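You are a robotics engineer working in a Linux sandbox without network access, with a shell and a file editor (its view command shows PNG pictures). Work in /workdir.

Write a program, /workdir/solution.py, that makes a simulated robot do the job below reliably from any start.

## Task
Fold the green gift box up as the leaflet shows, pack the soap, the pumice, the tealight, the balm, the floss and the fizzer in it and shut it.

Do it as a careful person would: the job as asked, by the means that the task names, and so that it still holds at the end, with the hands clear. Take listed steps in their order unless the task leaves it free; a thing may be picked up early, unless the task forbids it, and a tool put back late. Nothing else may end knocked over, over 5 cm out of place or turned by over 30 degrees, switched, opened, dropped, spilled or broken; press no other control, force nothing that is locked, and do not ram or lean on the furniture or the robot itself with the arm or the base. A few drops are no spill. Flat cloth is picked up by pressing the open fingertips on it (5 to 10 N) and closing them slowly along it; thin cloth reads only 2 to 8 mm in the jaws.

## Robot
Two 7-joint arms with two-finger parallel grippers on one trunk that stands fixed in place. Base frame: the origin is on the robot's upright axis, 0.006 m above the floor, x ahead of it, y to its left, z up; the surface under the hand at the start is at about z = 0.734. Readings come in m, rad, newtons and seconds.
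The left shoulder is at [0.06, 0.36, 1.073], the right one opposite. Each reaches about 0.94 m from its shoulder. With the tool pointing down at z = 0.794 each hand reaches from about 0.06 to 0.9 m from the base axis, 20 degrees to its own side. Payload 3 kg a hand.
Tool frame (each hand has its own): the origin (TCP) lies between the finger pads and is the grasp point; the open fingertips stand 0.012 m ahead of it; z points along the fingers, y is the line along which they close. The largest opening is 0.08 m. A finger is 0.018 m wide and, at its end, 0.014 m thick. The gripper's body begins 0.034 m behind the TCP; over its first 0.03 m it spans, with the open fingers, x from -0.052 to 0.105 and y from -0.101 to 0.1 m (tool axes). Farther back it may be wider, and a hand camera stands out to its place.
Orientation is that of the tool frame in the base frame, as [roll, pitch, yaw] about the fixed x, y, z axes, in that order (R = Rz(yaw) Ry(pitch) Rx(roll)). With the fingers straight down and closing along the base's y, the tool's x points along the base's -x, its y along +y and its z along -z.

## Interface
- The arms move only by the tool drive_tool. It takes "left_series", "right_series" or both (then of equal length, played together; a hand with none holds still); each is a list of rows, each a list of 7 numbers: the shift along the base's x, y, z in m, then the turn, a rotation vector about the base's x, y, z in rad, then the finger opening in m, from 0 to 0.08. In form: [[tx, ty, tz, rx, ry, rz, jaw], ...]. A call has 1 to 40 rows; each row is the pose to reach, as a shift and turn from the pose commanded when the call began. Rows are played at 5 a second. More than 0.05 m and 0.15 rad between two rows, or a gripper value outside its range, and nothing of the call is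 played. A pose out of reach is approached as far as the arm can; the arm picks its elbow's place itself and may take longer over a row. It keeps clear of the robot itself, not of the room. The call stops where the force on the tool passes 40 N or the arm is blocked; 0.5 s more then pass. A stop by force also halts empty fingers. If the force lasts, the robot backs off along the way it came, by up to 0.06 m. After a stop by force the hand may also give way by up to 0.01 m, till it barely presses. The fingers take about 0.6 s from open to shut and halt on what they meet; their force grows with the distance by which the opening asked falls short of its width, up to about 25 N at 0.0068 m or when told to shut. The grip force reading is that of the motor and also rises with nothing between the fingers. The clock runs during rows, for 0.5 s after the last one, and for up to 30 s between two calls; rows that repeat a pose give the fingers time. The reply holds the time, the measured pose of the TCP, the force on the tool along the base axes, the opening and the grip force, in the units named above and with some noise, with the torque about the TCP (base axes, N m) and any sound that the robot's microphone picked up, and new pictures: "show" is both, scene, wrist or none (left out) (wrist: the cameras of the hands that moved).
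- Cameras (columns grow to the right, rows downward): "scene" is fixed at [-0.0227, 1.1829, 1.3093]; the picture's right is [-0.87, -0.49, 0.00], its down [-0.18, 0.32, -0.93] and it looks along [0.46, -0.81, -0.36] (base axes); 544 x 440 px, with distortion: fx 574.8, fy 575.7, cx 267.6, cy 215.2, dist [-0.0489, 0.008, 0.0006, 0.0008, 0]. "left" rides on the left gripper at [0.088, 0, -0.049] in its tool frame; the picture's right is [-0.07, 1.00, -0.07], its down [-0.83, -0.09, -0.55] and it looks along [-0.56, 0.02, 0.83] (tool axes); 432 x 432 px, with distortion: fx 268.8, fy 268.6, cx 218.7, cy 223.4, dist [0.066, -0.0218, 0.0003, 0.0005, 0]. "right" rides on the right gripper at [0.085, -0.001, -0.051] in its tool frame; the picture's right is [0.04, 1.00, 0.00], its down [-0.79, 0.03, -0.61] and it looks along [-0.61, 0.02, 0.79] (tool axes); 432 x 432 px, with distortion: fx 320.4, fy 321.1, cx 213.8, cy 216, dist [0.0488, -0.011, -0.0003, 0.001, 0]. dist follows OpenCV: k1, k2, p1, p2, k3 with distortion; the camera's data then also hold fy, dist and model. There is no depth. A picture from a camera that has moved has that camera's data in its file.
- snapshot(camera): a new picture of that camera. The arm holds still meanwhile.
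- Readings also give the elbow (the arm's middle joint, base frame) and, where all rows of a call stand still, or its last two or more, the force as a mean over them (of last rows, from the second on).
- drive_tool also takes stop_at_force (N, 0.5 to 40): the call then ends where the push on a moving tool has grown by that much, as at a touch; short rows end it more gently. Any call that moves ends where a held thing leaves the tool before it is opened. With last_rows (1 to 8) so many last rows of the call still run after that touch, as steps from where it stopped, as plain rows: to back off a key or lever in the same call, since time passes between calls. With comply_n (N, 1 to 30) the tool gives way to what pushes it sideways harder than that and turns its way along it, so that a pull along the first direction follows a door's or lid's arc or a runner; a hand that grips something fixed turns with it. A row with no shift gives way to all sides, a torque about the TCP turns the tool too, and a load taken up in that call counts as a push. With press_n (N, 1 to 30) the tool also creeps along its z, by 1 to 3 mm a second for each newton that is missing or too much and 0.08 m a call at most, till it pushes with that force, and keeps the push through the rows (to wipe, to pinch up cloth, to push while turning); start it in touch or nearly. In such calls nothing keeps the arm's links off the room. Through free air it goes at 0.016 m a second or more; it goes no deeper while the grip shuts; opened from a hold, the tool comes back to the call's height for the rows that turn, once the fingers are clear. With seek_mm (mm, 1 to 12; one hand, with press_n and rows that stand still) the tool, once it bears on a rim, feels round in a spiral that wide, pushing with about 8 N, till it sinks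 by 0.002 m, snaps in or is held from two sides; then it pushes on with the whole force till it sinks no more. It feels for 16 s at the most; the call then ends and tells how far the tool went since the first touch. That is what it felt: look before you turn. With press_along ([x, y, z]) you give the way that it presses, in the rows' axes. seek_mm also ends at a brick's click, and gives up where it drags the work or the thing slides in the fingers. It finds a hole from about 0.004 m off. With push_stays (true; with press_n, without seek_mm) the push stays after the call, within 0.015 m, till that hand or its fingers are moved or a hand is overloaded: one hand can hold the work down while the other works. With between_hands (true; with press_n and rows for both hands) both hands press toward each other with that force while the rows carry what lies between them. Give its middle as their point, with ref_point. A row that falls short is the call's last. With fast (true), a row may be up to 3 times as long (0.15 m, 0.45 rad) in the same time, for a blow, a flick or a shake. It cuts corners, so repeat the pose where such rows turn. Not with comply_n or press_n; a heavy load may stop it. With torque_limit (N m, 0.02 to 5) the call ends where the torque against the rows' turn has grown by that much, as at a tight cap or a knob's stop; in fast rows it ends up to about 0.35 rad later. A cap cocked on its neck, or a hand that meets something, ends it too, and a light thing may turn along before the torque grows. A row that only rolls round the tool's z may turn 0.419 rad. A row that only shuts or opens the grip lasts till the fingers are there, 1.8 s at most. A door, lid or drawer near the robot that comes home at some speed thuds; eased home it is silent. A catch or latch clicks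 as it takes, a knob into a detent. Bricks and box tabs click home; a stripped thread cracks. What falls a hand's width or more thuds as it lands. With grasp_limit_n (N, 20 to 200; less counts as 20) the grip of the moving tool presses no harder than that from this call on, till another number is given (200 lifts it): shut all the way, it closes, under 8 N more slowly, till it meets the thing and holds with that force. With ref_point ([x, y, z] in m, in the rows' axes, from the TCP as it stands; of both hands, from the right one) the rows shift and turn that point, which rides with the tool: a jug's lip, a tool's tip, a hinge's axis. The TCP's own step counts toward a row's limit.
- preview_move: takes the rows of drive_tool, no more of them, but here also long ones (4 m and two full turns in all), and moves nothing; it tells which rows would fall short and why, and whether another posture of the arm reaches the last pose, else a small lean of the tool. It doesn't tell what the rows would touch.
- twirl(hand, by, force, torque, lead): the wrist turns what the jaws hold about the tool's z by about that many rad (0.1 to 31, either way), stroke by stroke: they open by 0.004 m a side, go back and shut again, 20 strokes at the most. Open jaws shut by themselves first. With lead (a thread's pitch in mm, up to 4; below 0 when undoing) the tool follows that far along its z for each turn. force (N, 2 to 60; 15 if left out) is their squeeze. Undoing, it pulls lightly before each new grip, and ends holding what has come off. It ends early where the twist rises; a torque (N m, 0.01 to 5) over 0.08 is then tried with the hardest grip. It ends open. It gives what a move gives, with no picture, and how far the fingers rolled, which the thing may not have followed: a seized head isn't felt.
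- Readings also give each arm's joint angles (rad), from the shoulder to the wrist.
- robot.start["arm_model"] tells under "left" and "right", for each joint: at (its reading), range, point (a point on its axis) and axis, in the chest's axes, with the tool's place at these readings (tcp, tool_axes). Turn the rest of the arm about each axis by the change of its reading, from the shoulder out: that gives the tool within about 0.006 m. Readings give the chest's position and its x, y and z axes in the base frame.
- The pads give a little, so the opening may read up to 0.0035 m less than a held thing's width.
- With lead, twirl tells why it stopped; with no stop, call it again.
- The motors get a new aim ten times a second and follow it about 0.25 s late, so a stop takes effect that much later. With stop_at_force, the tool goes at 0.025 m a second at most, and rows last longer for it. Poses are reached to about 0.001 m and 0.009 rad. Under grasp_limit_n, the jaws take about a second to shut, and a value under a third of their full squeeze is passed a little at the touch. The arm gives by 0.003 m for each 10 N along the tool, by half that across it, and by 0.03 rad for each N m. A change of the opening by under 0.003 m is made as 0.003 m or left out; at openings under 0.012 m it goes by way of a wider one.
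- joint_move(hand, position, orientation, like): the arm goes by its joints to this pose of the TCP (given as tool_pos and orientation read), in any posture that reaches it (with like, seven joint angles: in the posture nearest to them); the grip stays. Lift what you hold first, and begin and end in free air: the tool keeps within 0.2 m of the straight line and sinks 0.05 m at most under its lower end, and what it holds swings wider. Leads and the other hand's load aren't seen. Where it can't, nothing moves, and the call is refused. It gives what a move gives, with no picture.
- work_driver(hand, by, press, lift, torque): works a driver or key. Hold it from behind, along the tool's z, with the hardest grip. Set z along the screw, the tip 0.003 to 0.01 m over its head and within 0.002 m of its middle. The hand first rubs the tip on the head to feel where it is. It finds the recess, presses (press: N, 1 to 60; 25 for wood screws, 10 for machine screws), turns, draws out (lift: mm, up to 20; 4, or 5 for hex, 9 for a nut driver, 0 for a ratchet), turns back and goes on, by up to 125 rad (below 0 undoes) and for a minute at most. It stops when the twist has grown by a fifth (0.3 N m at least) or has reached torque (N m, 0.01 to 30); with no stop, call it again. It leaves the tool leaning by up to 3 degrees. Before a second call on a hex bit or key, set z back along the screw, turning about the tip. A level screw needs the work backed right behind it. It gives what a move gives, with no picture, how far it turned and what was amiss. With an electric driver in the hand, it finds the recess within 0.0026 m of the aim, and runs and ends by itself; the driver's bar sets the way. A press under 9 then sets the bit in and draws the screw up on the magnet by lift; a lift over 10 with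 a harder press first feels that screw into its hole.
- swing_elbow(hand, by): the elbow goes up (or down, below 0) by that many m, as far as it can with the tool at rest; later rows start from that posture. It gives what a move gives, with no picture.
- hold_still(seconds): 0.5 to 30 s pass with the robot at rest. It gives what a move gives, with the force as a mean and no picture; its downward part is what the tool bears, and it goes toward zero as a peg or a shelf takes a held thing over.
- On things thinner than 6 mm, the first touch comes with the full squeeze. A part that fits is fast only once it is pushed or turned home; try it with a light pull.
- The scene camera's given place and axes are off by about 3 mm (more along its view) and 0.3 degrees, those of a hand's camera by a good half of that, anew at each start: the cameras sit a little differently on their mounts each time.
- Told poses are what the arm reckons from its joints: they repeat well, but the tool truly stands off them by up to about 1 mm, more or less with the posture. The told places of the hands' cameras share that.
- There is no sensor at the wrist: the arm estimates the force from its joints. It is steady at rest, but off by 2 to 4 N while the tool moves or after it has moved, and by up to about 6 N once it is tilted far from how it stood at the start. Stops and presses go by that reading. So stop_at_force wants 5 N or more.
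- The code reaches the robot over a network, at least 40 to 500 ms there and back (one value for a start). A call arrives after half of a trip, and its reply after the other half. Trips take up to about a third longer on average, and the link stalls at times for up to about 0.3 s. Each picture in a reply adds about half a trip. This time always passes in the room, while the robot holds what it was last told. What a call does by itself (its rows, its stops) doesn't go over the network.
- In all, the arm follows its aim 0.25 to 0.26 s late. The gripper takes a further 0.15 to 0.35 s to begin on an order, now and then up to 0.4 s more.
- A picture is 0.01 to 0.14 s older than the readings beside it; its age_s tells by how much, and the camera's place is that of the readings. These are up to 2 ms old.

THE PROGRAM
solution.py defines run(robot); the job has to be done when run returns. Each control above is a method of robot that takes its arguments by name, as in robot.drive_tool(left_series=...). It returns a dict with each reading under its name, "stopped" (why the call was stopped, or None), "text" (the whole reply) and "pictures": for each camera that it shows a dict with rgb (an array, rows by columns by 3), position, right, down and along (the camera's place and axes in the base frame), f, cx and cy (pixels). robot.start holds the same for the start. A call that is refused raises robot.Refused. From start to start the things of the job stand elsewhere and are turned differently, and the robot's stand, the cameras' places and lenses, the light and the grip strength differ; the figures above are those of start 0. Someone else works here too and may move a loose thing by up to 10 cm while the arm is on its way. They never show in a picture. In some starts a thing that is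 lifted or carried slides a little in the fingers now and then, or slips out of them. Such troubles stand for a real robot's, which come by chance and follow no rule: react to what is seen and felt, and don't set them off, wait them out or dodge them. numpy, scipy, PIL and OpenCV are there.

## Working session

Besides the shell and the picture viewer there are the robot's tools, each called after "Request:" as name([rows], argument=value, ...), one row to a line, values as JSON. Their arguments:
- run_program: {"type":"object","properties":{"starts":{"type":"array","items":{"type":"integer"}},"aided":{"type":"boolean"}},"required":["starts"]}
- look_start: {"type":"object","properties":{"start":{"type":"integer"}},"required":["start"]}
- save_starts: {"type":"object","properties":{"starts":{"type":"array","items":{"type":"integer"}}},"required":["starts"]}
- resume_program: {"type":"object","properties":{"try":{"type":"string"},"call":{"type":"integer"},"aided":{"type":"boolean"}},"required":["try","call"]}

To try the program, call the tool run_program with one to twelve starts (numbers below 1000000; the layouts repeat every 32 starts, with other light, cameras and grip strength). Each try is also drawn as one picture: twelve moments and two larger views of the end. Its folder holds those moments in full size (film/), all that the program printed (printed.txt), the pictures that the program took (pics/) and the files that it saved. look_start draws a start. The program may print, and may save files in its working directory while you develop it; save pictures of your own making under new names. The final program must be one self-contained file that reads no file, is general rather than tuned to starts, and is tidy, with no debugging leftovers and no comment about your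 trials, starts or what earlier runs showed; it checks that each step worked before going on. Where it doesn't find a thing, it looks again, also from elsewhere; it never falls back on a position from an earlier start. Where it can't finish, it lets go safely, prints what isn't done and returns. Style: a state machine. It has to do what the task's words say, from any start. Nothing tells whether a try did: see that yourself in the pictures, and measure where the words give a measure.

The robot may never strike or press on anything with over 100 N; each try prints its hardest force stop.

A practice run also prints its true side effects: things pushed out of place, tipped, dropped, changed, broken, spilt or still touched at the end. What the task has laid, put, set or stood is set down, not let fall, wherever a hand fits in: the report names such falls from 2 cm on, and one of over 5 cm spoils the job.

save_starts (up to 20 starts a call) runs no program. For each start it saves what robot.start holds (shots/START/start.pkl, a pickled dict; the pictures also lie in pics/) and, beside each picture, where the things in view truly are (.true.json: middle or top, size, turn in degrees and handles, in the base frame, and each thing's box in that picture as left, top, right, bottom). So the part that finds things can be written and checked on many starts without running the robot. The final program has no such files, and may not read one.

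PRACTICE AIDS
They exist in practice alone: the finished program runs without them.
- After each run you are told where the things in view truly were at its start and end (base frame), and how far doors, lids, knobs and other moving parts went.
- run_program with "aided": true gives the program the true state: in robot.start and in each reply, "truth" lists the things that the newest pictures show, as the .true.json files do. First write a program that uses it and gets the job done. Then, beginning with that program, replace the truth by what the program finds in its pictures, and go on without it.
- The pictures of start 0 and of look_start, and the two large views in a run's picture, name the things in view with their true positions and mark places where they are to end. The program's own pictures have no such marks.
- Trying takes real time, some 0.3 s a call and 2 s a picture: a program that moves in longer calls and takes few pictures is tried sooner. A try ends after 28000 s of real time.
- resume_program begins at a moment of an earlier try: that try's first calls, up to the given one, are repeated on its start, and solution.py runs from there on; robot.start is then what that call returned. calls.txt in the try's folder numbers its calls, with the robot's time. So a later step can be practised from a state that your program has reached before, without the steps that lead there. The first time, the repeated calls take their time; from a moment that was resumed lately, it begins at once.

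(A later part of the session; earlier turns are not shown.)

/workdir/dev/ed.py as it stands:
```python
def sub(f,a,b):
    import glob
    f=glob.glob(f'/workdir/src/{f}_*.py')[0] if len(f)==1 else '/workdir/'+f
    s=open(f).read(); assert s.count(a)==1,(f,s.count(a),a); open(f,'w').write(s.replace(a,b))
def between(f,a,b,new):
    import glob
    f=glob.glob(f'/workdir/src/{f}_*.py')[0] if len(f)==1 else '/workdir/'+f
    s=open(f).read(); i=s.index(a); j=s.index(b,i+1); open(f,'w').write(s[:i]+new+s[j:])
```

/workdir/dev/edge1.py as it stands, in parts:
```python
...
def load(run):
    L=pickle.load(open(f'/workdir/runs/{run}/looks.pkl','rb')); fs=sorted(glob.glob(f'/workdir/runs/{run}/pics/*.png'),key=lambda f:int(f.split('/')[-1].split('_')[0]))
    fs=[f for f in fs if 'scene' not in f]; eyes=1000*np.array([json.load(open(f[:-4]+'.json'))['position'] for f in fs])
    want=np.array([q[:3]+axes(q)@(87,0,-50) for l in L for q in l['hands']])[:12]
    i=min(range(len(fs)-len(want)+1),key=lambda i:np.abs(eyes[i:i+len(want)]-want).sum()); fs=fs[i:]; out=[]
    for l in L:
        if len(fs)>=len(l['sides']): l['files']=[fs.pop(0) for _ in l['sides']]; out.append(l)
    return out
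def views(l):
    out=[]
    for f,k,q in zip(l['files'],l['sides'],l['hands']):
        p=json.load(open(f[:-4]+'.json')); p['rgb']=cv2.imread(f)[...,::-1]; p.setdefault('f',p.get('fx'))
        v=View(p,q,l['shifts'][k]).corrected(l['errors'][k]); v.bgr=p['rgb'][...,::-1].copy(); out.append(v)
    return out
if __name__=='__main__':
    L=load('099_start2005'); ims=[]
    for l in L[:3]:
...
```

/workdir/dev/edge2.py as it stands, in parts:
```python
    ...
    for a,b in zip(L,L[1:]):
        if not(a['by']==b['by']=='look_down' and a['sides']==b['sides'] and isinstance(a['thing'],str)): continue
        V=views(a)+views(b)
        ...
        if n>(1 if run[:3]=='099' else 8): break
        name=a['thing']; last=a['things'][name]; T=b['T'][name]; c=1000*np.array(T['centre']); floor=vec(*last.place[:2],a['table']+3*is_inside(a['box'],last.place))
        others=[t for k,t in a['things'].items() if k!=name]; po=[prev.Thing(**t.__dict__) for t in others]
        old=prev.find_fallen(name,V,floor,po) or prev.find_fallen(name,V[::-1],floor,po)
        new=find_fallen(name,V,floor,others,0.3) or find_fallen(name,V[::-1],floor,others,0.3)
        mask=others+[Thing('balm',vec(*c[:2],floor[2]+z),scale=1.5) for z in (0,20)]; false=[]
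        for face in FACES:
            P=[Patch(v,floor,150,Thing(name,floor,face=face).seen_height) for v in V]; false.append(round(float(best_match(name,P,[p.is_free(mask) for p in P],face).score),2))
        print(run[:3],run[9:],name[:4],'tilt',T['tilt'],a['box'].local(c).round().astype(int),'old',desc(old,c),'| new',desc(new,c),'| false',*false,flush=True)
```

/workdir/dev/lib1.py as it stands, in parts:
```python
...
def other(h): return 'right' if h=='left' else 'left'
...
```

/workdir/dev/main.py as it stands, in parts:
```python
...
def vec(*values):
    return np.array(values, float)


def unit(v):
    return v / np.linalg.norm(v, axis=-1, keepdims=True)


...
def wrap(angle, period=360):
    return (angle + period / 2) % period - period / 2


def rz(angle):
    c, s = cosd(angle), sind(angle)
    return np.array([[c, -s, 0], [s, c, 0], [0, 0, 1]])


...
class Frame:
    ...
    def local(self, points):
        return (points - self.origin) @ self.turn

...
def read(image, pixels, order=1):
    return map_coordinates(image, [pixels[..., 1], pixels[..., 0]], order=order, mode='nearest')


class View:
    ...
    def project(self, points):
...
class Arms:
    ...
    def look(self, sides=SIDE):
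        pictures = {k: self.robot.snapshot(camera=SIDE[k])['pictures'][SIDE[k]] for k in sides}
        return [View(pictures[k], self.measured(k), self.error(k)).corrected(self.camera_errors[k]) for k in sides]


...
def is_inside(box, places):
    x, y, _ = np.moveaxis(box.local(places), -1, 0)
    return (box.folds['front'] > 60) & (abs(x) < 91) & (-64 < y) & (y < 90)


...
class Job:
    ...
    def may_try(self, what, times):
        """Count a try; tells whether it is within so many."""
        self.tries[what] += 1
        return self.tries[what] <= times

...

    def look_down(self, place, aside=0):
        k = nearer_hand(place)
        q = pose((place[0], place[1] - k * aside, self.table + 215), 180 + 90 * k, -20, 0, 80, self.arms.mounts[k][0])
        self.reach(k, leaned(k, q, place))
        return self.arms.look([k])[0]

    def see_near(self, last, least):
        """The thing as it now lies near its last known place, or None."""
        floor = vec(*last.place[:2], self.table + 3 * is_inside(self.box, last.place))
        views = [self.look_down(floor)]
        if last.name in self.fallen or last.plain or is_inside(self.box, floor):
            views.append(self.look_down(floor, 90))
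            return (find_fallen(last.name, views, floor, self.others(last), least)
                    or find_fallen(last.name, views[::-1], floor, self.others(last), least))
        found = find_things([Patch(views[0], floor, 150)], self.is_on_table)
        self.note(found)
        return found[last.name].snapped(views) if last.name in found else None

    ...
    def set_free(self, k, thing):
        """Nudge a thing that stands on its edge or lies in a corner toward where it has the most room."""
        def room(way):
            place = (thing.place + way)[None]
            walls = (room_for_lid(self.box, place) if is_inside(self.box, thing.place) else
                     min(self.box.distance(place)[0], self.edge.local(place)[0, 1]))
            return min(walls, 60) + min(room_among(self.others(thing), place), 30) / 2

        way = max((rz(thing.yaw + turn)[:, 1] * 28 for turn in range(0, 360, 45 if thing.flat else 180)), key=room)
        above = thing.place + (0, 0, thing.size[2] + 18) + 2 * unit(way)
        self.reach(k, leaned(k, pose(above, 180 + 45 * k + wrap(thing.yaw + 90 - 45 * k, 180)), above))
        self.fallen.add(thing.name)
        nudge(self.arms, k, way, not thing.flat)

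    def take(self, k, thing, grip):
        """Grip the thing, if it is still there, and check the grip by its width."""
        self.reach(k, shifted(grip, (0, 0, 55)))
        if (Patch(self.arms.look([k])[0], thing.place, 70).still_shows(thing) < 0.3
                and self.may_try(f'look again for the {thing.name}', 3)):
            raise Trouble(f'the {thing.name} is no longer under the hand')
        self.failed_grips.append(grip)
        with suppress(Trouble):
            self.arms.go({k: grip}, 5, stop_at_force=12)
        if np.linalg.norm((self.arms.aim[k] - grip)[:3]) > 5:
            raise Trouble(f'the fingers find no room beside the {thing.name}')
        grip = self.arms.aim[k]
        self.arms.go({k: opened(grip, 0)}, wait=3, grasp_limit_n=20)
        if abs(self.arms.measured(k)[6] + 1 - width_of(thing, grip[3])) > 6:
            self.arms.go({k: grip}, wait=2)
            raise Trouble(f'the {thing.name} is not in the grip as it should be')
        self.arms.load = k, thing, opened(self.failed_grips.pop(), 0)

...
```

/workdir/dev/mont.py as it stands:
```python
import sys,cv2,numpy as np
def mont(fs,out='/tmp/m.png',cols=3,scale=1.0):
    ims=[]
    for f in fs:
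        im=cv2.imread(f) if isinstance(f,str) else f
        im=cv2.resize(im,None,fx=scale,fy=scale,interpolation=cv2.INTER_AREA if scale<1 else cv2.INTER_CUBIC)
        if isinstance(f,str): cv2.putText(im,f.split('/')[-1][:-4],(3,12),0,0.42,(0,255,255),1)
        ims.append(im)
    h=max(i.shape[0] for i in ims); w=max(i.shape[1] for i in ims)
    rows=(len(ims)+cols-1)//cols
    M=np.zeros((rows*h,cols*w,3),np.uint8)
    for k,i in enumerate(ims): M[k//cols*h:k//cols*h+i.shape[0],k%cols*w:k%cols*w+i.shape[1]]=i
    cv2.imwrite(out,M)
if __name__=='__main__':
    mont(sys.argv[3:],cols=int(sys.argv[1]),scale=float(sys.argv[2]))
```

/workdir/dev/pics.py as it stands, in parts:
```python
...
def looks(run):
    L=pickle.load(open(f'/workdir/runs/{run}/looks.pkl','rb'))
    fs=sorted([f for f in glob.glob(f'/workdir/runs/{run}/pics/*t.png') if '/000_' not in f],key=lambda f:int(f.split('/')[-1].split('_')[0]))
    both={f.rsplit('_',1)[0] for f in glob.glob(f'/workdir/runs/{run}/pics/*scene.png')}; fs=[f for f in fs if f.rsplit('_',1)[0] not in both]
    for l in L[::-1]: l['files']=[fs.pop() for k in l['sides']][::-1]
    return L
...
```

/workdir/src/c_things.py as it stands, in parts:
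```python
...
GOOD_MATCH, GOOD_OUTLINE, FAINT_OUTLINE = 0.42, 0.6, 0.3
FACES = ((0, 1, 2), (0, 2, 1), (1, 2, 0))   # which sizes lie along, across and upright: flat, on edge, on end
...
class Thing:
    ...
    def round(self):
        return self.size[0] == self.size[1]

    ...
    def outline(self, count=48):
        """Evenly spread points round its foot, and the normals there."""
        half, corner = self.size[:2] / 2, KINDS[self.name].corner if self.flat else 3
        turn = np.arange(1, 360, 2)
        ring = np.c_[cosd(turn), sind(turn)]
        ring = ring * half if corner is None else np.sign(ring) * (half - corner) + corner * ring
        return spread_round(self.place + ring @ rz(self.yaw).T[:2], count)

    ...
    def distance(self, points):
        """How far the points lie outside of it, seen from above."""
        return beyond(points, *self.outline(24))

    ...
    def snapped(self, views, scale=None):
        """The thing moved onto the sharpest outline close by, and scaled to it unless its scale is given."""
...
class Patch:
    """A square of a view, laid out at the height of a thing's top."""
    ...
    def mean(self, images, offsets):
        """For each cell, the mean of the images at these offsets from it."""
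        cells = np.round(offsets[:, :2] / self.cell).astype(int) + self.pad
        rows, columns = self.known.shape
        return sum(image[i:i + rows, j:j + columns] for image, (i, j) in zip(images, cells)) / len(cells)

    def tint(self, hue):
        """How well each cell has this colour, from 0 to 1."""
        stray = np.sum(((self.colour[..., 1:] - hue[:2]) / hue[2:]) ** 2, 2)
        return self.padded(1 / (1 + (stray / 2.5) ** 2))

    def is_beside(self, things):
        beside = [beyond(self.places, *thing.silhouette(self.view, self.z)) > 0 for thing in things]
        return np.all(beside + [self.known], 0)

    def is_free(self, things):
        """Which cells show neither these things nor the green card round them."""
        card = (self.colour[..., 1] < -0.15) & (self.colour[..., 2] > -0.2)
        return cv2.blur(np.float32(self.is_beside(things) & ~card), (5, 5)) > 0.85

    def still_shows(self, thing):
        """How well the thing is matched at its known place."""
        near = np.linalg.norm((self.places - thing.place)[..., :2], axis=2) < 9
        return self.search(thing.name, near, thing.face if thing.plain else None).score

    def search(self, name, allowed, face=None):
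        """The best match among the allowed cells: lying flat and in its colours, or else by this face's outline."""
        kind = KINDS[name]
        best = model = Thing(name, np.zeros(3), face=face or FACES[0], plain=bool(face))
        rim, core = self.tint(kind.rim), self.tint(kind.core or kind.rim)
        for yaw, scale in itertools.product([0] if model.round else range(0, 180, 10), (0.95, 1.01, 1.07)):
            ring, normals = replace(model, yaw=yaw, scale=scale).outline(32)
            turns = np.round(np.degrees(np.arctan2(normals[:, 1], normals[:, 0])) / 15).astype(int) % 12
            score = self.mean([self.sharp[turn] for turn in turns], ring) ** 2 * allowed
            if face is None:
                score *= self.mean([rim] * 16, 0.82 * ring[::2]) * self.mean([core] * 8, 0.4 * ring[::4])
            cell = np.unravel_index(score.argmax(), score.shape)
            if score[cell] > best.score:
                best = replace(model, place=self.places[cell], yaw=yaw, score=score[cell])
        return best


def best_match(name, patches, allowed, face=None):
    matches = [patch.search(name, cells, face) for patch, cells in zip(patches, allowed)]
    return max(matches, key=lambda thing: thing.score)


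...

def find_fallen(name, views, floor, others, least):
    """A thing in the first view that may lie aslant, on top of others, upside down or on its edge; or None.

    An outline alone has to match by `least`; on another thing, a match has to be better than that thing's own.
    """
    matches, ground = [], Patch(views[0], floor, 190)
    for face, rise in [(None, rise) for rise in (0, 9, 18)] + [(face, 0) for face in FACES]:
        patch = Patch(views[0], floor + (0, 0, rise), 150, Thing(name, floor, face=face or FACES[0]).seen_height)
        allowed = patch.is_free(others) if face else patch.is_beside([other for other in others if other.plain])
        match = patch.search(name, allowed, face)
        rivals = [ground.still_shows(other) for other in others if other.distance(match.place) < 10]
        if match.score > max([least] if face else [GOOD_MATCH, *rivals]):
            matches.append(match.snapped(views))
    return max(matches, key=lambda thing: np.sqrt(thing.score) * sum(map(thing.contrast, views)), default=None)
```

```bash
cd /workdir/dev && ./mk && python - <<'E'
s=open('edge2.py').read()
s=s.replace(" and isinstance(a['thing'],str)","")
s=s.replace("name=a['thing']; last=a['things'][name];","name=min(a['things'],key=lambda k:np.linalg.norm((a['things'][k].place-V[0].eye)[:2])); last=a['things'][name];")
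s=s.replace("T=b['T'][name];","T=b['T'].get(name)\n        if T is None: continue\n        pass;")
open('edge2.py','w').write(s)
E
time python edge2.py 099 073 074 075 077 083 085 090 095 2>&1 | tail -60
```

```text
073 45 soap tilt 90 [74  2 22] old p1 1.00 e0 | new p1 1.00 e0 | false 0.36 0.57 0.44
073 45 soap tilt 180 [37  7 12] old p0 1.00 e1 | new p0 1.00 e1 | false 0.34 0.57 0.43
073 45 soap tilt 180 [37  7 12] old p0 0.99 e0 | new p0 0.99 e0 | false 0.31 0.57 0.45
073 45 teal tilt 87 [-76  41  21] old p1 0.85 e1 | new p1 0.89 e2 | false 0.24 0.48 0.48
073 45 teal tilt 180 [-54  44  10] old p0 1.00 e1 | new p0 1.00 e1 | false 0.15 0.47 0.47
073 45 balm tilt 180 [150  -2   9] old p0 0.97 e0 | new p2 0.48 e111 | false 0.4 0.48 0.48
073 45 balm tilt 180 [150  -2   9] old p0 0.98 e0 | new p0 0.98 e0 | false 0.39 0.49 0.49
073 45 flos tilt 90 [ 70 -31  21] old p2 0.99 e1 | new p2 0.99 e1 | false 0.34 0.49 0.48
074 68 fizz tilt 0 [-164   -3    8] old c0 0.51 e2 | new p0 0.55 e2 | false 0.13 0.41 0.41
074 68 fizz tilt 0 [-164   -3    8] old p0 0.98 e2 | new p0 0.98 e2 | false 0.14 0.31 0.31
074 88 fizz tilt 0 [-253  153    9] old p0 0.99 e1 | new p0 0.99 e1 | false 0.03 0.08 0.08
074 91 soap tilt 0 [-318  247    8] old p0 0.98 e2 | new p0 0.98 e2 | false 0.11 0.27 0.24
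074 91 soap tilt 0 [-318  247    8] old p0 0.96 e2 | new p0 0.96 e2 | false 0.28 0.29 0.38
075 103 pumi tilt 0 [-192   12    9] old p0 0.95 e0 | new p0 0.95 e0 | false 0.36 0.46 0.41
075 129 teal tilt 0 [223 -67   8] old p0 0.97 e1 | new p0 0.97 e1 | false 0.24 0.37 0.37
075 163 pumi tilt 0 [384 101  10] old p0 0.83 e2 | new p0 0.83 e2 | false 0.12 0.16 0.13
075 163 pumi tilt 0 [260  32  10] old p0 0.94 e2 | new p0 0.94 e2 | false 0.31 0.6 0.47
075 163 pumi tilt 0 [260  32  10] old p0 0.96 e2 | new p0 0.96 e2 | false 0.25 0.59 0.47
075 232 flos tilt 0 [224  -3   8] old c0 0.83 e0 | new p2 0.42 e143 | false 0.31 0.5 0.49
075 232 flos tilt 0 [224  -3   8] old c0 0.88 e1 | new c0 0.88 e1 | false 0.34 0.58 0.55
075 267 fizz tilt 0 [265  90   9] old p0 1.00 e0 | new p0 1.00 e0 | false 0.08 0.42 0.42
075 267 fizz tilt 0 [265  90   9] old p0 0.99 e1 | new p0 0.99 e1 | false 0.08 0.42 0.42
075 267 fizz tilt 0 [265  90   9] old p0 1.00 e1 | new p0 1.00 e1 | false 0.04 0.38 0.38
075 96 soap tilt 0 [141   0   9] old p0 0.76 e1 | new p0 0.76 e1 | false 0.43 0.38 0.42
075 96 soap tilt 0 [141   0   9] old p0 0.97 e1 | new p0 0.97 e1 | false 0.37 0.39 0.36
075 96 soap tilt 0 [277  55   9] old p0 0.97 e1 | new p0 0.97 e1 | false 0.14 0.24 0.46
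077 103 pumi tilt 0 [-241  -60    9] old p0 0.96 e1 | new p0 0.96 e1 | false 0.46 0.43 0.4
077 103 pumi tilt 0 [-241  -60    9] old p0 0.96 e1 | new p0 0.96 e1 | false 0.41 0.37 0.42
083 326 flos tilt 0 [278 230   8] old c0 0.85 e0 | new c0 0.85 e0 | false 0.09 0.1 0.11
083 329 pumi tilt 0 [285 147   9] old p0 0.95 e0 | new p0 0.95 e0 | false 0.05 0.08 0.15
083 335 soap tilt 0 [148  -1   9] old p0 0.95 e1 | new p0 0.95 e1 | false 0.4 0.45 0.4
083 335 soap tilt 0 [150   0   9] old p0 0.96 e1 | new p0 0.96 e1 | false 0.37 0.45 0.39
083 335 balm tilt 0 [-201   12    8] old p0 1.00 e1 | new p0 1.00 e1 | false 0.15 0.37 0.37
083 335 balm tilt 0 [-201   12    8] old p0 1.00 e1 | new c0 0.87 e1 | false 0.11 0.59 0.59
083 335 flos tilt 0 [208  17   9] old c0 0.84 e0 | new c0 0.84 e0 | false 0.36 0.51 0.49
083 339 teal tilt 0 [-293   66    7] old p0 0.95 e1 | new p0 0.95 e1 | false 0.07 0.28 0.28
083 339 teal tilt 0 [-293   66    7] old p0 0.97 e1 | new p0 0.97 e1 | false 0.05 0.2 0.2
085 341 pumi tilt 0 [-338  -33    9] old p0 0.93 e0 | new p0 0.93 e0 | false 0.26 0.29 0.42
085 345 balm tilt 0 [216 -36  10] old p0 1.00 e1 | new p0 1.00 e1 | false 0.2 0.42 0.42
085 345 balm tilt 0 [368  14  10] old p0 1.00 e1 | new p0 1.00 e1 | false 0.05 0.15 0.15
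085 349 teal tilt 0 [370  28   8] old p0 0.94 e1 | new p0 0.94 e1 | false 0.18 0.38 0.38
085 366 pumi tilt 0 [-372   82    9] old p0 0.96 e0 | new p0 0.96 e0 | false 0.1 0.15 0.29
090 1026 soap tilt 0 [267 140   8] old p0 0.83 e1 | new p0 0.83 e1 | false 0.08 0.14 0.21
090 1026 teal tilt 0 [244  14   8] old p0 0.98 e2 | new p0 0.98 e2 | false 0.14 0.49 0.49
090 1026 teal tilt 0 [244  14   8] old p0 0.99 e2 | new p0 0.99 e2 | false 0.11 0.46 0.46
090 1030 soap tilt 0 [-242   61   10] old p0 0.92 e0 | new p0 0.92 e0 | false 0.26 0.32 0.31
090 1040 flos tilt 0 [469 -49   8] old c0 0.80 e1 | new c0 0.80 e1 | false 0.27 0.45 0.48
095 1026 flos tilt 0 [-257  202    8] old c0 0.96 e1 | new c0 0.96 e1 | false 0.08 0.14 0.13
095 1043 teal tilt 0 [-312  109    8] old p0 0.99 e2 | new p0 0.99 e2 | false 0.09 0.36 0.36
095 1043 teal tilt 0 [-312  109    8] old p0 0.99 e2 | new p0 0.99 e2 | false 0.06 0.16 0.16
095 1046 teal tilt 0 [48 39 11] old p0 1.00 e2 | new p0 1.00 e2 | false 0.17 0.48 0.48
095 1046 balm tilt 0 [220  15   8] old p0 1.00 e1 | new p0 1.00 e1 | false 0.39 0.54 0.54
095 1046 fizz tilt 0 [-273   22   10] old p0 1.00 e1 | new p0 1.00 e1 | false 0.07 0.44 0.44
095 1053 flos tilt 0 [-168    0    8] old c0 0.60 e1 | new c0 0.60 e1 | false 0.41 0.38 0.35
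095 1053 flos tilt 0 [-168    0    8] old c0 0.94 e1 | new c0 0.94 e1 | false 0.38 0.44 0.43
095 1054 balm tilt 0 [265 198   9] old p0 1.00 e1 | new p0 1.00 e1 | false 0.04 0.16 0.16
095 1054 balm tilt 0 [265 198   9] old p0 1.00 e1 | new p0 1.00 e1 | false 0.05 0.14 0.14
099 2005 teal tilt 87 [100  39  19] old None | new p1 0.43 e2 | false 0.13 0.46 0.46
real	1m48.553s
user	1m45.217s
sys	0m2.937s
```

```bash
cd /workdir/dev && cat > edge3.py <<'E'
from edge1 import *
ims=[]
for run,which in (('099_start2005',0),('075_start163',1),('075_start232',0),('083_start335',3),('073_start45',3),('095_start1046',1)):
    L=load(run); n=-1
    for a,b in zip(L,L[1:]):
        if not(a['by']==b['by']=='look_down' and a['sides']==b['sides']): continue
        V=views(a)+views(b)
        if abs(np.linalg.norm(V[0].eye-V[1].eye)-90)>8: continue
        n+=1
        if n==which: break
    name=min(a['things'],key=lambda k:np.linalg.norm((a['things'][k].place-V[0].eye)[:2])); last=a['things'][name]; T=b['T'][name]; c=1000*np.array(T['centre']); floor=vec(*last.place[:2],a['table']+3*is_inside(a['box'],last.place))
    others=[t for k,t in a['things'].items() if k!=name]
    mask=others+[Thing('balm',vec(*c[:2],floor[2]+z),scale=1.5) for z in (0,20)]
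    for v in V:
        im=v.bgr.copy()
        for face in FACES[1:2]:
            p=Patch(v,floor,150,Thing(name,floor,face=face).seen_height); m=p.search(name,p.is_free(mask),face)
            cv2.polylines(im,[np.int32(v.project(m.outline()[0]+(0,0,m.seen_height)))],True,(0,0,255),1)
            cv2.putText(im,f'{name} {m.score:.2f}',(5,20),0,0.6,(0,0,255),2)
        ims.append(im)
mont(ims,cols=4)
E
python edge3.py
```

```text
(no output)
```

View /tmp/m.png

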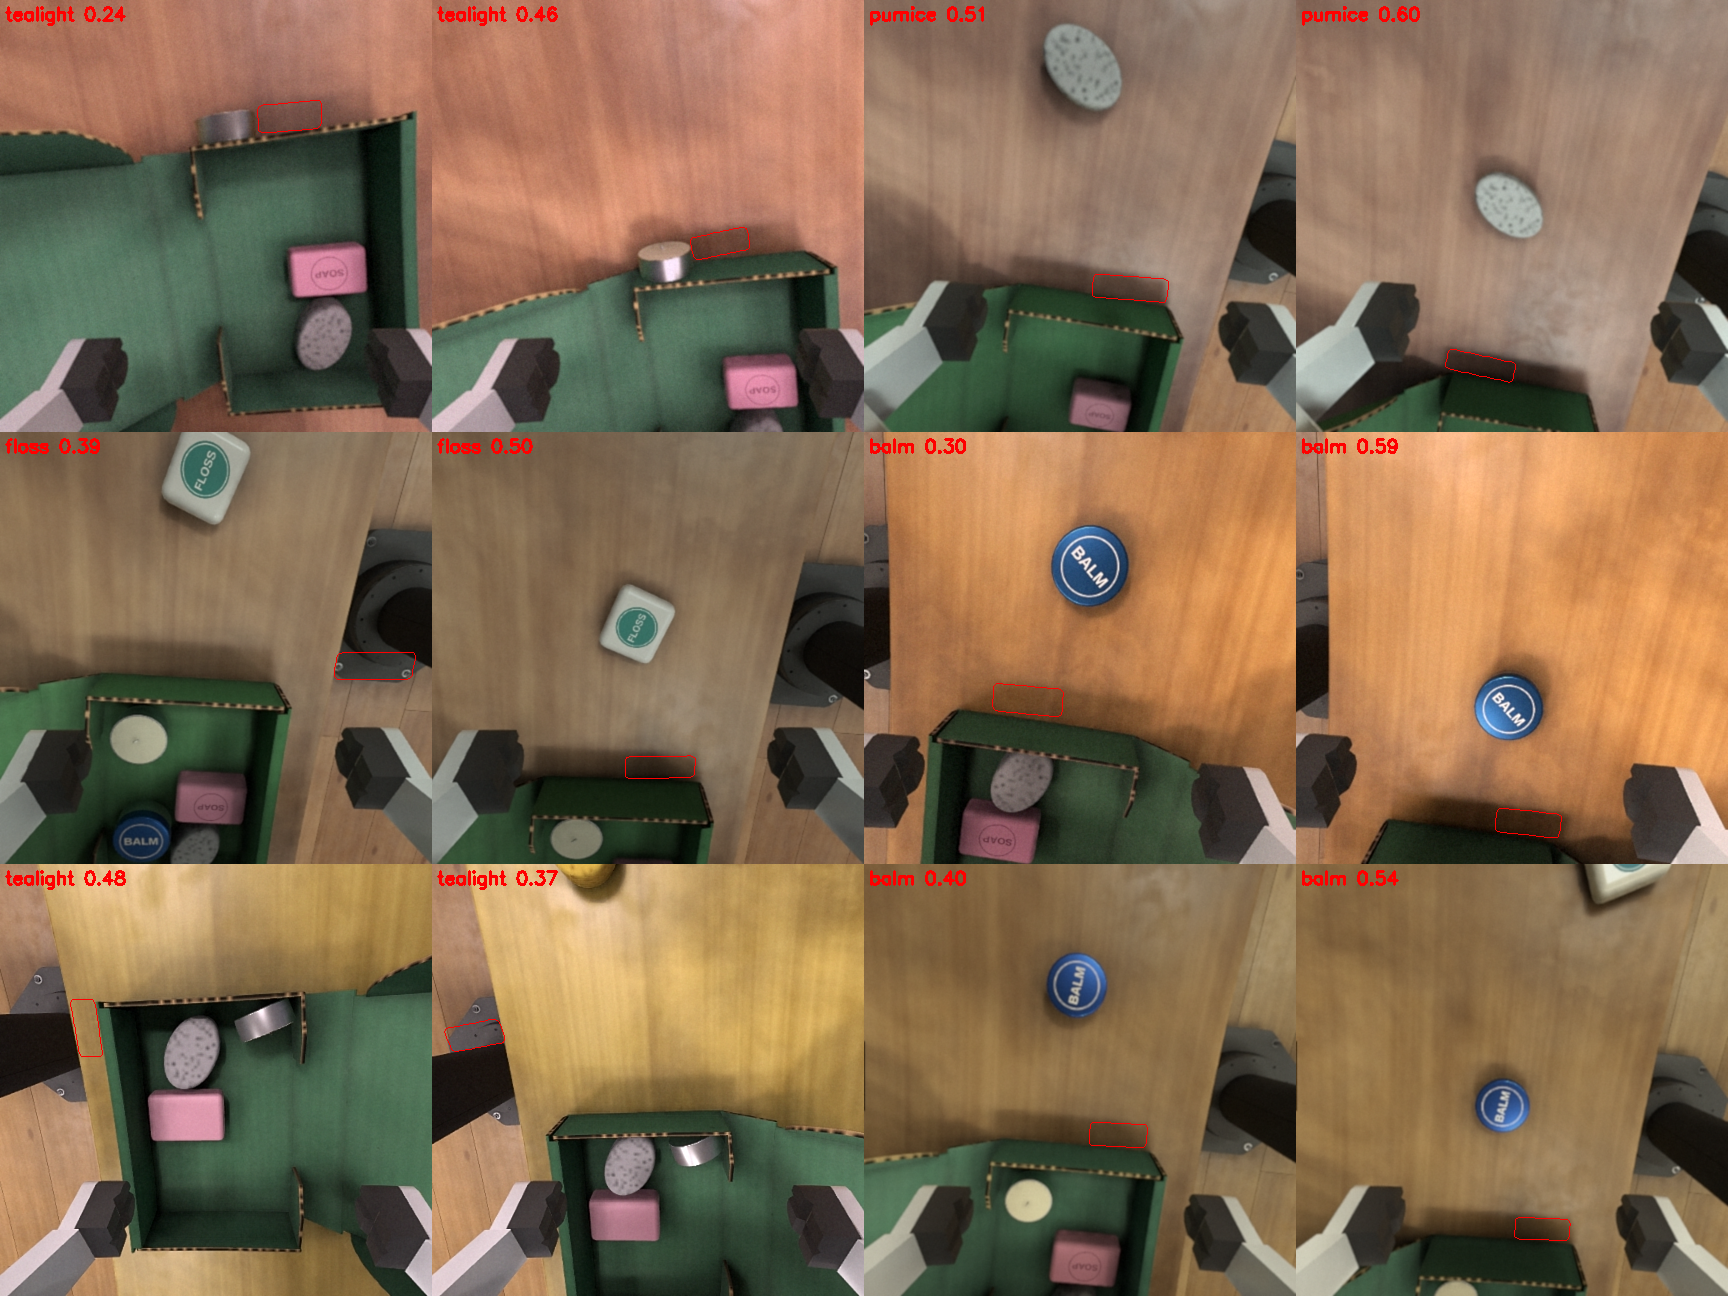

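```bash
cd /workdir/dev && cp ../src/c_things.py /tmp/c_things_before.py && PYTHONPATH=. python - <<'E'
from ed import *
sub('c',"""            score = self.mean([self.sharp[turn] for turn in turns], ring) ** 2 * allowed
""","""            sides = np.round((bearings - yaw) / 90) % 4
            shown = [self.mean([self.sharp[turn] for turn in turns[sides == i]], ring[sides == i]) for i in range(4)]
            score = np.sqrt(np.prod(shown, 0)) * allowed
""")
sub('c',"""            turns = np.round(np.degrees(np.arctan2(normals[:, 1], normals[:, 0])) / 15).astype(int) % 12
""","""            bearings = np.degrees(np.arctan2(normals[:, 1], normals[:, 0]))
            turns = np.round(bearings / 15).astype(int) % 12
""")
E
./mk; time python edge2.py 099 073 074 075 083 095 2>&1 | tail -60
```

```text
073 45 soap tilt 90 [74  2 22] old p1 1.00 e0 | new p1 1.00 e0 | false 0.22 0.3 0.34
073 45 soap tilt 180 [37  7 12] old p0 1.00 e1 | new p0 1.00 e1 | false 0.19 0.27 0.31
073 45 soap tilt 180 [37  7 12] old p0 0.99 e0 | new p0 1.00 e0 | false 0.16 0.3 0.24
073 45 teal tilt 87 [-76  41  21] old p1 0.85 e1 | new p1 0.85 e2 | false 0.09 0.3 0.3
073 45 teal tilt 180 [-54  44  10] old p0 1.00 e1 | new p0 1.00 e1 | false 0.06 0.22 0.22
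073 45 balm tilt 180 [150  -2   9] old p0 0.97 e0 | new p0 0.97 e0 | false 0.2 0.28 0.28
073 45 balm tilt 180 [150  -2   9] old p0 0.98 e0 | new p0 0.98 e0 | false 0.21 0.33 0.33
073 45 flos tilt 90 [ 70 -31  21] old p2 0.99 e1 | new p2 0.98 e1 | false 0.27 0.33 0.34
074 68 fizz tilt 0 [-164   -3    8] old c0 0.51 e2 | new p0 0.49 e2 | false 0.09 0.13 0.13
074 68 fizz tilt 0 [-164   -3    8] old p0 0.98 e2 | new p0 0.98 e2 | false 0.07 0.13 0.13
074 88 fizz tilt 0 [-253  153    9] old p0 0.99 e1 | new p0 0.99 e1 | false 0.02 0.03 0.03
074 91 soap tilt 0 [-318  247    8] old p0 0.98 e2 | new p0 0.98 e2 | false 0.04 0.08 0.05
074 91 soap tilt 0 [-318  247    8] old p0 0.96 e2 | new p0 0.96 e2 | false 0.05 0.19 0.21
075 103 pumi tilt 0 [-192   12    9] old p0 0.95 e0 | new p0 0.95 e0 | false 0.25 0.29 0.22
075 129 teal tilt 0 [223 -67   8] old p0 0.97 e1 | new p0 0.97 e1 | false 0.04 0.26 0.26
075 163 pumi tilt 0 [384 101  10] old p0 0.83 e2 | new p0 0.81 e2 | false 0.08 0.16 0.06
075 163 pumi tilt 0 [260  32  10] old p0 0.94 e2 | new p0 0.93 e2 | false 0.19 0.31 0.25
075 163 pumi tilt 0 [260  32  10] old p0 0.96 e2 | new p0 0.96 e2 | false 0.08 0.28 0.19
075 232 flos tilt 0 [224  -3   8] old c0 0.83 e0 | new p2 0.32 e143 | false 0.14 0.35 0.32
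075 232 flos tilt 0 [224  -3   8] old c0 0.88 e1 | new c0 0.88 e1 | false 0.17 0.35 0.36
075 267 fizz tilt 0 [265  90   9] old p0 1.00 e0 | new p0 1.00 e0 | false 0.04 0.14 0.14
075 267 fizz tilt 0 [265  90   9] old p0 0.99 e1 | new p0 0.99 e1 | false 0.04 0.14 0.14
075 267 fizz tilt 0 [265  90   9] old p0 1.00 e1 | new p0 1.00 e1 | false 0.02 0.08 0.08
075 96 soap tilt 0 [141   0   9] old p0 0.76 e1 | new p0 0.77 e1 | false 0.18 0.23 0.19
075 96 soap tilt 0 [141   0   9] old p0 0.97 e1 | new p0 0.97 e1 | false 0.15 0.23 0.19
075 96 soap tilt 0 [277  55   9] old p0 0.97 e1 | new p0 0.97 e1 | false 0.1 0.08 0.22
083 326 flos tilt 0 [278 230   8] old c0 0.85 e0 | new c0 0.84 e0 | false 0.02 0.05 0.04
083 329 pumi tilt 0 [285 147   9] old p0 0.95 e0 | new p0 0.95 e0 | false 0.03 0.04 0.09
083 335 soap tilt 0 [148  -1   9] old p0 0.95 e1 | new p0 0.94 e1 | false 0.3 0.32 0.3
083 335 soap tilt 0 [150   0   9] old p0 0.96 e1 | new p0 0.96 e1 | false 0.29 0.29 0.35
083 335 balm tilt 0 [-201   12    8] old p0 1.00 e1 | new p0 1.00 e1 | false 0.06 0.16 0.16
083 335 balm tilt 0 [-201   12    8] old p0 1.00 e1 | new c0 0.87 e1 | false 0.06 0.22 0.22
083 335 flos tilt 0 [208  17   9] old c0 0.84 e0 | new c0 0.84 e0 | false 0.16 0.25 0.28
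083 339 teal tilt 0 [-293   66    7] old p0 0.95 e1 | new p0 0.95 e1 | false 0.04 0.13 0.13
083 339 teal tilt 0 [-293   66    7] old p0 0.97 e1 | new p0 0.97 e1 | false 0.03 0.14 0.14
095 1026 flos tilt 0 [-257  202    8] old c0 0.96 e1 | new c0 0.96 e1 | false 0.04 0.06 0.05
095 1043 teal tilt 0 [-312  109    8] old p0 0.99 e2 | new p0 0.99 e2 | false 0.03 0.18 0.18
095 1043 teal tilt 0 [-312  109    8] old p0 0.99 e2 | new p0 0.99 e2 | false 0.04 0.09 0.09
095 1046 teal tilt 0 [48 39 11] old p0 1.00 e2 | new p0 1.00 e2 | false 0.12 0.18 0.18
095 1046 balm tilt 0 [220  15   8] old p0 1.00 e1 | new p0 1.00 e1 | false 0.24 0.26 0.26
095 1046 fizz tilt 0 [-273   22   10] old p0 1.00 e1 | new p0 1.00 e1 | false 0.03 0.18 0.18
095 1053 flos tilt 0 [-168    0    8] old c0 0.60 e1 | new c0 0.58 e1 | false 0.23 0.35 0.28
095 1053 flos tilt 0 [-168    0    8] old c0 0.94 e1 | new c0 0.94 e1 | false 0.24 0.43 0.37
095 1054 balm tilt 0 [265 198   9] old p0 1.00 e1 | new p0 1.00 e1 | false 0.02 0.06 0.06
095 1054 balm tilt 0 [265 198   9] old p0 1.00 e1 | new p0 1.00 e1 | false 0.03 0.05 0.05
099 2005 teal tilt 87 [100  39  19] old None | new p1 0.39 e2 | false 0.05 0.18 0.18
real	1m28.744s
user	1m25.644s
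sys	0m2.832s
```

```bash
cd /workdir/dev && cp /tmp/c_things_before.py ../src/c_things.py && PYTHONPATH=. python - <<'E'
from ed import *
sub('c',"""            turns = np.round(np.degrees(np.arctan2(normals[:, 1], normals[:, 0])) / 15).astype(int) % 12
            score = self.mean([self.sharp[turn] for turn in turns], ring) ** 2 * allowed
            if face is None:
                score *= self.mean([rim] * 16, 0.82 * ring[::2]) * self.mean([core] * 8, 0.4 * ring[::4])
""","""            if face:    # all four sides have to show, as those of a strip of shadow do not
                sides = [normals @ rz(yaw + turn)[:, 0] > 0.7 for turn in range(0, 360, 90)]
                score = np.sqrt(np.prod([self.sharpness(ring[side], normals[side]) for side in sides], 0)) * allowed
            else:
                score = self.sharpness(ring, normals) ** 2 * allowed
                score *= self.mean([rim] * 16, 0.82 * ring[::2]) * self.mean([core] * 8, 0.4 * ring[::4])
""")
sub('c',"""    def tint(self, hue):
""","""    def sharpness(self, offsets, normals):
        \"\"\"For each cell, how sharply edges with these normals show at these offsets from it.\"\"\"
        turns = np.round(np.degrees(np.arctan2(normals[:, 1], normals[:, 0])) / 15).astype(int) % 12
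        return self.mean([self.sharp[turn] for turn in turns], offsets)

    def tint(self, hue):
""")
s=open('../src/c_things.py').read()
i=s.index('def find_fallen')
s=s[:i]+'''def find_fallen(name, views, floor, others, is_allowed, least):
    """A thing that may lie aslant, on top of others, upside down or on its edge; or None.

    An outline alone has to match by `least`; on another thing, a match has to be better than that thing's own.
    """
    matches, postures = [], [(None, rise) for rise in (0, 9, 18)] + [(face, 0) for face in FACES]
    for view, (face, rise) in itertools.product(views, postures):
        patch = Patch(view, floor + (0, 0, rise), 150, Thing(name, floor, face=face or FACES[0]).seen_height)
        allowed = patch.is_free(others) if face else patch.is_beside([other for other in others if other.plain])
        match = patch.search(name, allowed & is_allowed(patch.places), face)
        rivals = [still_shows(view, other) for other in others if other.distance(match.place) < 10]
        if match.score > max([least] if face else [GOOD_MATCH, *rivals]):
            matches.append(match.snapped(views))
    return max(matches, key=lambda thing: np.sqrt(thing.score) * sum(map(thing.contrast, views)), default=None)


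'''
open('../src/c_things.py','w').write(s)
sub('c',"""    def still_shows(self, thing):
        \"\"\"How well the thing is matched at its known place.\"\"\"
        near = np.linalg.norm((self.places - thing.place)[..., :2], axis=2) < 9
        return self.search(thing.name, near, thing.face if thing.plain else None).score

""","")
sub('c',"""def best_match(""","""def still_shows(view, thing):
    \"\"\"How well the view matches the thing at its known place.\"\"\"
    patch = Patch(view, thing.place, 70)
    near = np.linalg.norm(patch.places - thing.place, axis=2) < 9
    return patch.search(thing.name, near, thing.face if thing.plain else None).score


def best_match(""")
sub('g',"""            return (find_fallen(last.name, views, floor, self.others(last), least)
                    or find_fallen(last.name, views[::-1], floor, self.others(last), least))
""","""            return find_fallen(last.name, views, floor, self.others(last), self.is_on_table, least)
""")
sub('g',"""        if (Patch(self.arms.look([k])[0], thing.place, 70).still_shows(thing) < 0.3
                and self.may_try(f'look again for the {thing.name}', 3)):
""","""        if still_shows(self.arms.look([k])[0], thing) < 0.3 and self.may_try(f'look again for the {thing.name}', 3):
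""")
sub('g',"2 * unit(way)","6 * unit(way)")
s=open('edge2.py').read()
s=s.replace("new=find_fallen(name,V,floor,others,0.3) or find_fallen(name,V[::-1],floor,others,0.3)","ok=lambda p:a['box'].local(p)[...,1]>-108 if abs(wrap(a['box'].yaw+90))<15 else p[...,0]>0; new=find_fallen(name,V,floor,others,ok,0.3)")
s=s.replace("[p.is_free(mask) for p in P]","[p.is_free(mask)&ok(p.places) for p in P]")
open('edge2.py','w').write(s)
E
./mk; nproc; (for r in "099 073 074" "075 077" "083 085" "090 095"; do python edge2.py $r > "/tmp/e_${r// /_}.txt" 2>&1 & done; wait); cat /tmp/e_0*.txt
```

```text
2
075 103 pumi tilt 0 [-192   12    9] old p0 0.95 e0 | new p0 0.95 e0 | false 0.11 0.28 0.22
075 129 teal tilt 0 [223 -67   8] old p0 0.97 e1 | new p0 0.97 e1 | false 0.04 0.26 0.26
075 163 pumi tilt 0 [384 101  10] old p0 0.83 e2 | new c0 0.92 e2 | false 0.08 0.14 0.06
075 163 pumi tilt 0 [260  32  10] old p0 0.94 e2 | new p0 0.93 e2 | false 0.14 0.31 0.25
075 163 pumi tilt 0 [260  32  10] old p0 0.96 e2 | new p0 0.96 e2 | false 0.07 0.32 0.19
075 232 flos tilt 0 [224  -3   8] old c0 0.83 e0 | new c0 0.83 e0 | false 0.12 0.3 0.32
075 232 flos tilt 0 [224  -3   8] old c0 0.88 e1 | new c0 0.88 e1 | false 0.07 0.28 0.36
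075 267 fizz tilt 0 [265  90   9] old p0 1.00 e0 | new p0 1.00 e0 | false 0.04 0.14 0.14
075 267 fizz tilt 0 [265  90   9] old p0 0.99 e1 | new p0 1.00 e1 | false 0.04 0.14 0.14
075 267 fizz tilt 0 [265  90   9] old p0 1.00 e1 | new p0 1.00 e1 | false 0.02 0.08 0.08
075 96 soap tilt 0 [141   0   9] old p0 0.76 e1 | new c0 0.96 e1 | false 0.18 0.23 0.19
075 96 soap tilt 0 [141   0   9] old p0 0.97 e1 | new c0 0.97 e1 | false 0.15 0.23 0.19
075 96 soap tilt 0 [277  55   9] old p0 0.97 e1 | new c0 0.97 e1 | false 0.1 0.08 0.22
077 103 pumi tilt 0 [-241  -60    9] old p0 0.96 e1 | new p0 0.96 e1 | false 0.1 0.18 0.19
077 103 pumi tilt 0 [-241  -60    9] old p0 0.96 e1 | new p0 0.96 e1 | false 0.08 0.14 0.08
083 326 flos tilt 0 [278 230   8] old c0 0.85 e0 | new c0 0.85 e0 | false 0.02 0.05 0.04
083 329 pumi tilt 0 [285 147   9] old p0 0.95 e0 | new c0 0.95 e0 | false 0.03 0.04 0.09
083 335 soap tilt 0 [148  -1   9] old p0 0.95 e1 | new p0 0.95 e1 | false 0.15 0.32 0.3
083 335 soap tilt 0 [150   0   9] old p0 0.96 e1 | new p0 0.96 e1 | false 0.09 0.29 0.35
083 335 balm tilt 0 [-201   12    8] old p0 1.00 e1 | new p0 1.00 e1 | false 0.06 0.16 0.16
083 335 balm tilt 0 [-201   12    8] old p0 1.00 e1 | new c0 0.88 e1 | false 0.06 0.22 0.22
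083 335 flos tilt 0 [208  17   9] old c0 0.84 e0 | new c0 0.84 e0 | false 0.12 0.25 0.28
083 339 teal tilt 0 [-293   66    7] old p0 0.95 e1 | new p0 0.98 e1 | false 0.04 0.13 0.13
083 339 teal tilt 0 [-293   66    7] old p0 0.97 e1 | new p0 0.97 e1 | false 0.03 0.14 0.14
085 341 pumi tilt 0 [-338  -33    9] old p0 0.93 e0 | new c0 0.93 e0 | false 0.05 0.03 0.04
085 345 balm tilt 0 [216 -36  10] old p0 1.00 e1 | new p0 1.00 e1 | false 0.15 0.23 0.23
085 345 balm tilt 0 [368  14  10] old p0 1.00 e1 | new p0 1.00 e1 | false 0.04 0.03 0.03
085 349 teal tilt 0 [370  28   8] old p0 0.94 e1 | new p0 0.97 e1 | false 0.03 0.2 0.2
085 366 pumi tilt 0 [-372   82    9] old p0 0.96 e0 | new c0 0.96 e0 | false 0.09 0.12 0.06
090 1026 soap tilt 0 [267 140   8] old p0 0.83 e1 | new p0 0.83 e1 | false 0.03 0.08 0.11
090 1026 teal tilt 0 [244  14   8] old p0 0.98 e2 | new p0 0.99 e2 | false 0.05 0.19 0.19
090 1026 teal tilt 0 [244  14   8] old p0 0.99 e2 | new p0 0.99 e2 | false 0.03 0.25 0.25
090 1030 soap tilt 0 [-242   61   10] old p0 0.92 e0 | new p0 0.92 e0 | false 0.06 0.15 0.17
090 1040 flos tilt 0 [469 -49   8] old c0 0.80 e1 | new c0 0.80 e1 | false 0.06 0.19 0.14
095 1026 flos tilt 0 [-257  202    8] old c0 0.96 e1 | new c0 0.96 e1 | false 0.04 0.06 0.05
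095 1043 teal tilt 0 [-312  109    8] old p0 0.99 e2 | new p0 0.99 e2 | false 0.03 0.18 0.18
095 1043 teal tilt 0 [-312  109    8] old p0 0.99 e2 | new p0 0.99 e2 | false 0.04 0.09 0.09
095 1046 teal tilt 0 [48 39 11] old p0 1.00 e2 | new p0 1.00 e2 | false 0.12 0.18 0.18
095 1046 balm tilt 0 [220  15   8] old p0 1.00 e1 | new p0 1.00 e1 | false 0.04 0.21 0.21
095 1046 fizz tilt 0 [-273   22   10] old p0 1.00 e1 | new p0 1.00 e1 | false 0.03 0.18 0.18
095 1053 flos tilt 0 [-168    0    8] old c0 0.60 e1 | new c0 0.91 e1 | false 0.09 0.25 0.2
095 1053 flos tilt 0 [-168    0    8] old c0 0.94 e1 | new c0 0.94 e1 | false 0.1 0.23 0.31
095 1054 balm tilt 0 [265 198   9] old p0 1.00 e1 | new p0 1.00 e1 | false 0.02 0.06 0.06
095 1054 balm tilt 0 [265 198   9] old p0 1.00 e1 | new p0 1.00 e1 | false 0.03 0.05 0.05
073 45 soap tilt 90 [74  2 22] old p1 1.00 e0 | new p1 1.00 e0 | false 0.13 0.3 0.34
073 45 soap tilt 180 [37  7 12] old p0 1.00 e1 | new p0 1.00 e1 | false 0.14 0.24 0.31
073 45 soap tilt 180 [37  7 12] old p0 0.99 e0 | new p0 1.00 e0 | false 0.13 0.29 0.24
073 45 teal tilt 87 [-76  41  21] old p1 0.85 e1 | new p1 0.85 e2 | false 0.08 0.3 0.3
073 45 teal tilt 180 [-54  44  10] old p0 1.00 e1 | new p0 1.00 e1 | false 0.06 0.22 0.22
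073 45 balm tilt 180 [150  -2   9] old p0 0.97 e0 | new p0 0.97 e0 | false 0.12 0.28 0.28
073 45 balm tilt 180 [150  -2   9] old p0 0.98 e0 | new p0 0.98 e0 | false 0.1 0.33 0.33
073 45 flos tilt 90 [ 70 -31  21] old p2 0.99 e1 | new p2 0.98 e1 | false 0.15 0.33 0.34
074 68 fizz tilt 0 [-164   -3    8] old c0 0.51 e2 | new p0 0.99 e2 | false 0.09 0.13 0.13
074 68 fizz tilt 0 [-164   -3    8] old p0 0.98 e2 | new p0 0.99 e2 | false 0.07 0.13 0.13
074 88 fizz tilt 0 [-253  153    9] old p0 0.99 e1 | new p0 1.00 e1 | false 0.02 0.03 0.03
074 91 soap tilt 0 [-318  247    8] old p0 0.98 e2 | new p0 0.98 e2 | false 0.04 0.08 0.07
074 91 soap tilt 0 [-318  247    8] old p0 0.96 e2 | new p0 0.96 e2 | false 0.05 0.19 0.21
099 2005 teal tilt 87 [100  39  19] old None | new p1 0.39 e2 | false 0.05 0.18 0.18
```

```bash
cd /workdir/dev && cat > edge4.py <<'E'
from edge1 import *
out=[];col=[]
for d in sorted(glob.glob('/workdir/runs/*/looks.pkl')):
    run=d.split('/')[3]
    if run[:3] not in sys.argv[1:]: continue
    L=pickle.load(open(d,'rb'))
    if not any(a['by']=='take' and getattr(a['thing'],'plain',0) for a in L): continue
    for a in load(run):
        if a['by']=='take':
            s=round(float(still_shows(views(a)[0],a['thing'])),2)
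            (out if a['thing'].plain else col).append((s,run[9:],a['thing'].name[:4]))
print(sorted(out)); print(sorted(col)[:8],len(col))
E
python edge4.py 073 074 075 077 083 085 090 095; cd ..; dev/use "resume=('097_start2005',334),stop_on_trouble=4,until='shut_lid'"
```

```text
[(0.44, '45', 'flos'), (0.66, '1026', 'soap'), (0.79, '45', 'flos'), (0.82, '91', 'soap'), (0.84, '96', 'soap'), (0.86, '163', 'pumi'), (0.86, '335', 'soap'), (0.86, '335', 'soap'), (0.86, '45', 'flos'), (0.9, '329', 'pumi'), (0.9, '45', 'balm'), (0.9, '45', 'soap'), (0.9, '45', 'teal'), (0.91, '366', 'pumi'), (0.91, '68', 'fizz'), (0.92, '96', 'soap'), (0.93, '103', 'pumi'), (0.93, '1046', 'fizz'), (0.94, '103', 'pumi'), (0.95, '339', 'teal'), (0.96, '267', 'fizz'), (0.98, '1043', 'teal'), (0.99, '1026', 'teal'), (1.0, '1046', 'balm'), (1.0, '1046', 'teal'), (1.0, '1054', 'balm'), (1.0, '335', 'balm'), (1.0, '345', 'balm'), (1.0, '345', 'balm')]
[(0.0, '1026', 'soap'), (0.0, '163', 'pumi'), (0.0, '329', 'soap'), (0.0, '91', 'soap'), (0.0, '96', 'flos'), (0.01, '68', 'fizz'), (0.56, '1043', 'flos'), (0.56, '45', 'flos')] 160
```

Request:
resume_program(try="097_start2005", call=334, aided=true)

```text
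start 2005: the program ran to its end; ended at 1010 s after 125 calls; force stops 0; side effects: none; picture: runs/100_start2005/film.png
truly, at the start (base frame, m): green gift box middle [0.526, -0.164, 0.751], turned -81.0 degrees; soap middle [0.53, -0.385, 0.758], turned 132.0 degrees; green gift box inside top [0.528, -0.164, 0.752], turned -81.0 degrees; pumice middle [0.463, 0.245, 0.758], turned -70.0 degrees; tealight middle [0.496, -0.503, 0.757], turned 96.0 degrees; balm middle [0.429, 0.079, 0.759], turned -94.0 degrees; floss middle [0.457, -0.359, 0.758], turned -163.0 degrees; fizzer middle [0.507, 0.047, 0.759], turned -127.0 degrees; green gift box right front ear middle [0.461, -0.287, 0.751], turned to 0.0 degrees (shut 90.0, open 0.0); green gift box right side middle [0.544, -0.273, 0.751], turned to 0.0 degrees (shut 90.0, open 0.0); green gift box right back ear middle [0.626, -0.259, 0.751], turned to 0.0 degrees (shut 90.0, open 0.0); green gift box left lid wing middle [0.672, -0.038, 0.751], turned to 0.0 degrees (shut 90.0, open 0.0); green gift box left back ear middle [0.59, -0.042, 0.751], turned to 0.0 degrees (shut 90.0, open 0.0); green gift box front wall middle [0.444, -0.177, 0.751], turned to -0.0 degrees (shut 90.0, open 0.0); green gift box wall top middle [0.422, -0.181, 0.751], turned to -0.0 degrees (shut 90.0, open 0.0); green gift box inner wall middle [0.4, -0.185, 0.751], turned to 0.0 degrees (shut 90.0, open 0.0)
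truly, at the end (base frame, m): green gift box middle [0.441, 0.008, 0.751], turned -86.0 degrees; soap middle [0.421, 0.011, 0.761], turned 3.0 degrees; green gift box inside top [0.443, 0.009, 0.752], turned -86.0 degrees; pumice middle [0.425, 0.061, 0.761], turned 66.0 degrees; tealight middle [0.48, -0.039, 0.76], turned -79.0 degrees; balm middle [0.47, 0.052, 0.762], turned -62.0 degrees; floss middle [0.429, -0.041, 0.761], turned -130.0 degrees; fizzer middle [0.477, 0.005, 0.762], turned -126.0 degrees; green gift box left lid wing middle [0.575, 0.113, 0.815], turned to 56.7 degrees (shut 90.0, open 0.0); green gift box right lid wing middle [0.588, -0.076, 0.815], turned to 55.9 degrees (shut 90.0, open 0.0); green gift box left back ear middle [0.498, 0.082, 0.769], turned to 86.5 degrees (shut 90.0, open 0.0); green gift box right back ear middle [0.508, -0.056, 0.769], turned to 86.9 degrees (shut 90.0, open 0.0); green gift box right side middle [0.447, -0.082, 0.77], turned to 91.3 degrees (shut 90.0, open 0.0); green gift box left side middle [0.435, 0.099, 0.77], turned to 91.0 degrees (shut 90.0, open 0.0); green gift box lid flap middle [0.635, 0.022, 0.851], turned to 56.8 degrees (shut 90.0, open 0.0); green gift box lid middle [0.586, 0.018, 0.804], turned to -0.4 degrees (shut 90.0, open 0.0)
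truly, parts that move: green gift box right front ear turns from 90 (shut) to 0 (open) degrees: 0 at the start, 0 to 89.5 on the way, 89.5 at the end; green gift box right side turns from 90 (shut) to 0 (open) degrees: 0 at the start, 0 to 91.3 on the way, 91.3 at the end; green gift box right back ear turns from 90 (shut) to 0 (open) degrees: 0 at the start, 0 to 86.9 on the way, 86.9 at the end; green gift box left lid wing turns from 90 (shut) to 0 (open) degrees: 0 at the start, 0 to 56.7 on the way, 56.7 at the end; green gift box left back ear turns from 90 (shut) to 0 (open) degrees: 0 at the start, 0 to 86.5 on the way, 86.5 at the end; green gift box front wall turns from 90 (shut) to 0 (open) degrees: -0 at the start, -0 to 89.3 on the way, 89.3 at the end; green gift box wall top turns from 90 (shut) to 0 (open) degrees: -0 at the start, -0 to 80.8 on the way, 80.8 at the end; green gift box inner wall turns from 90 (shut) to 0 (open) degrees: 0 at the start, 0 to 98 on the way, 98 at the end
```

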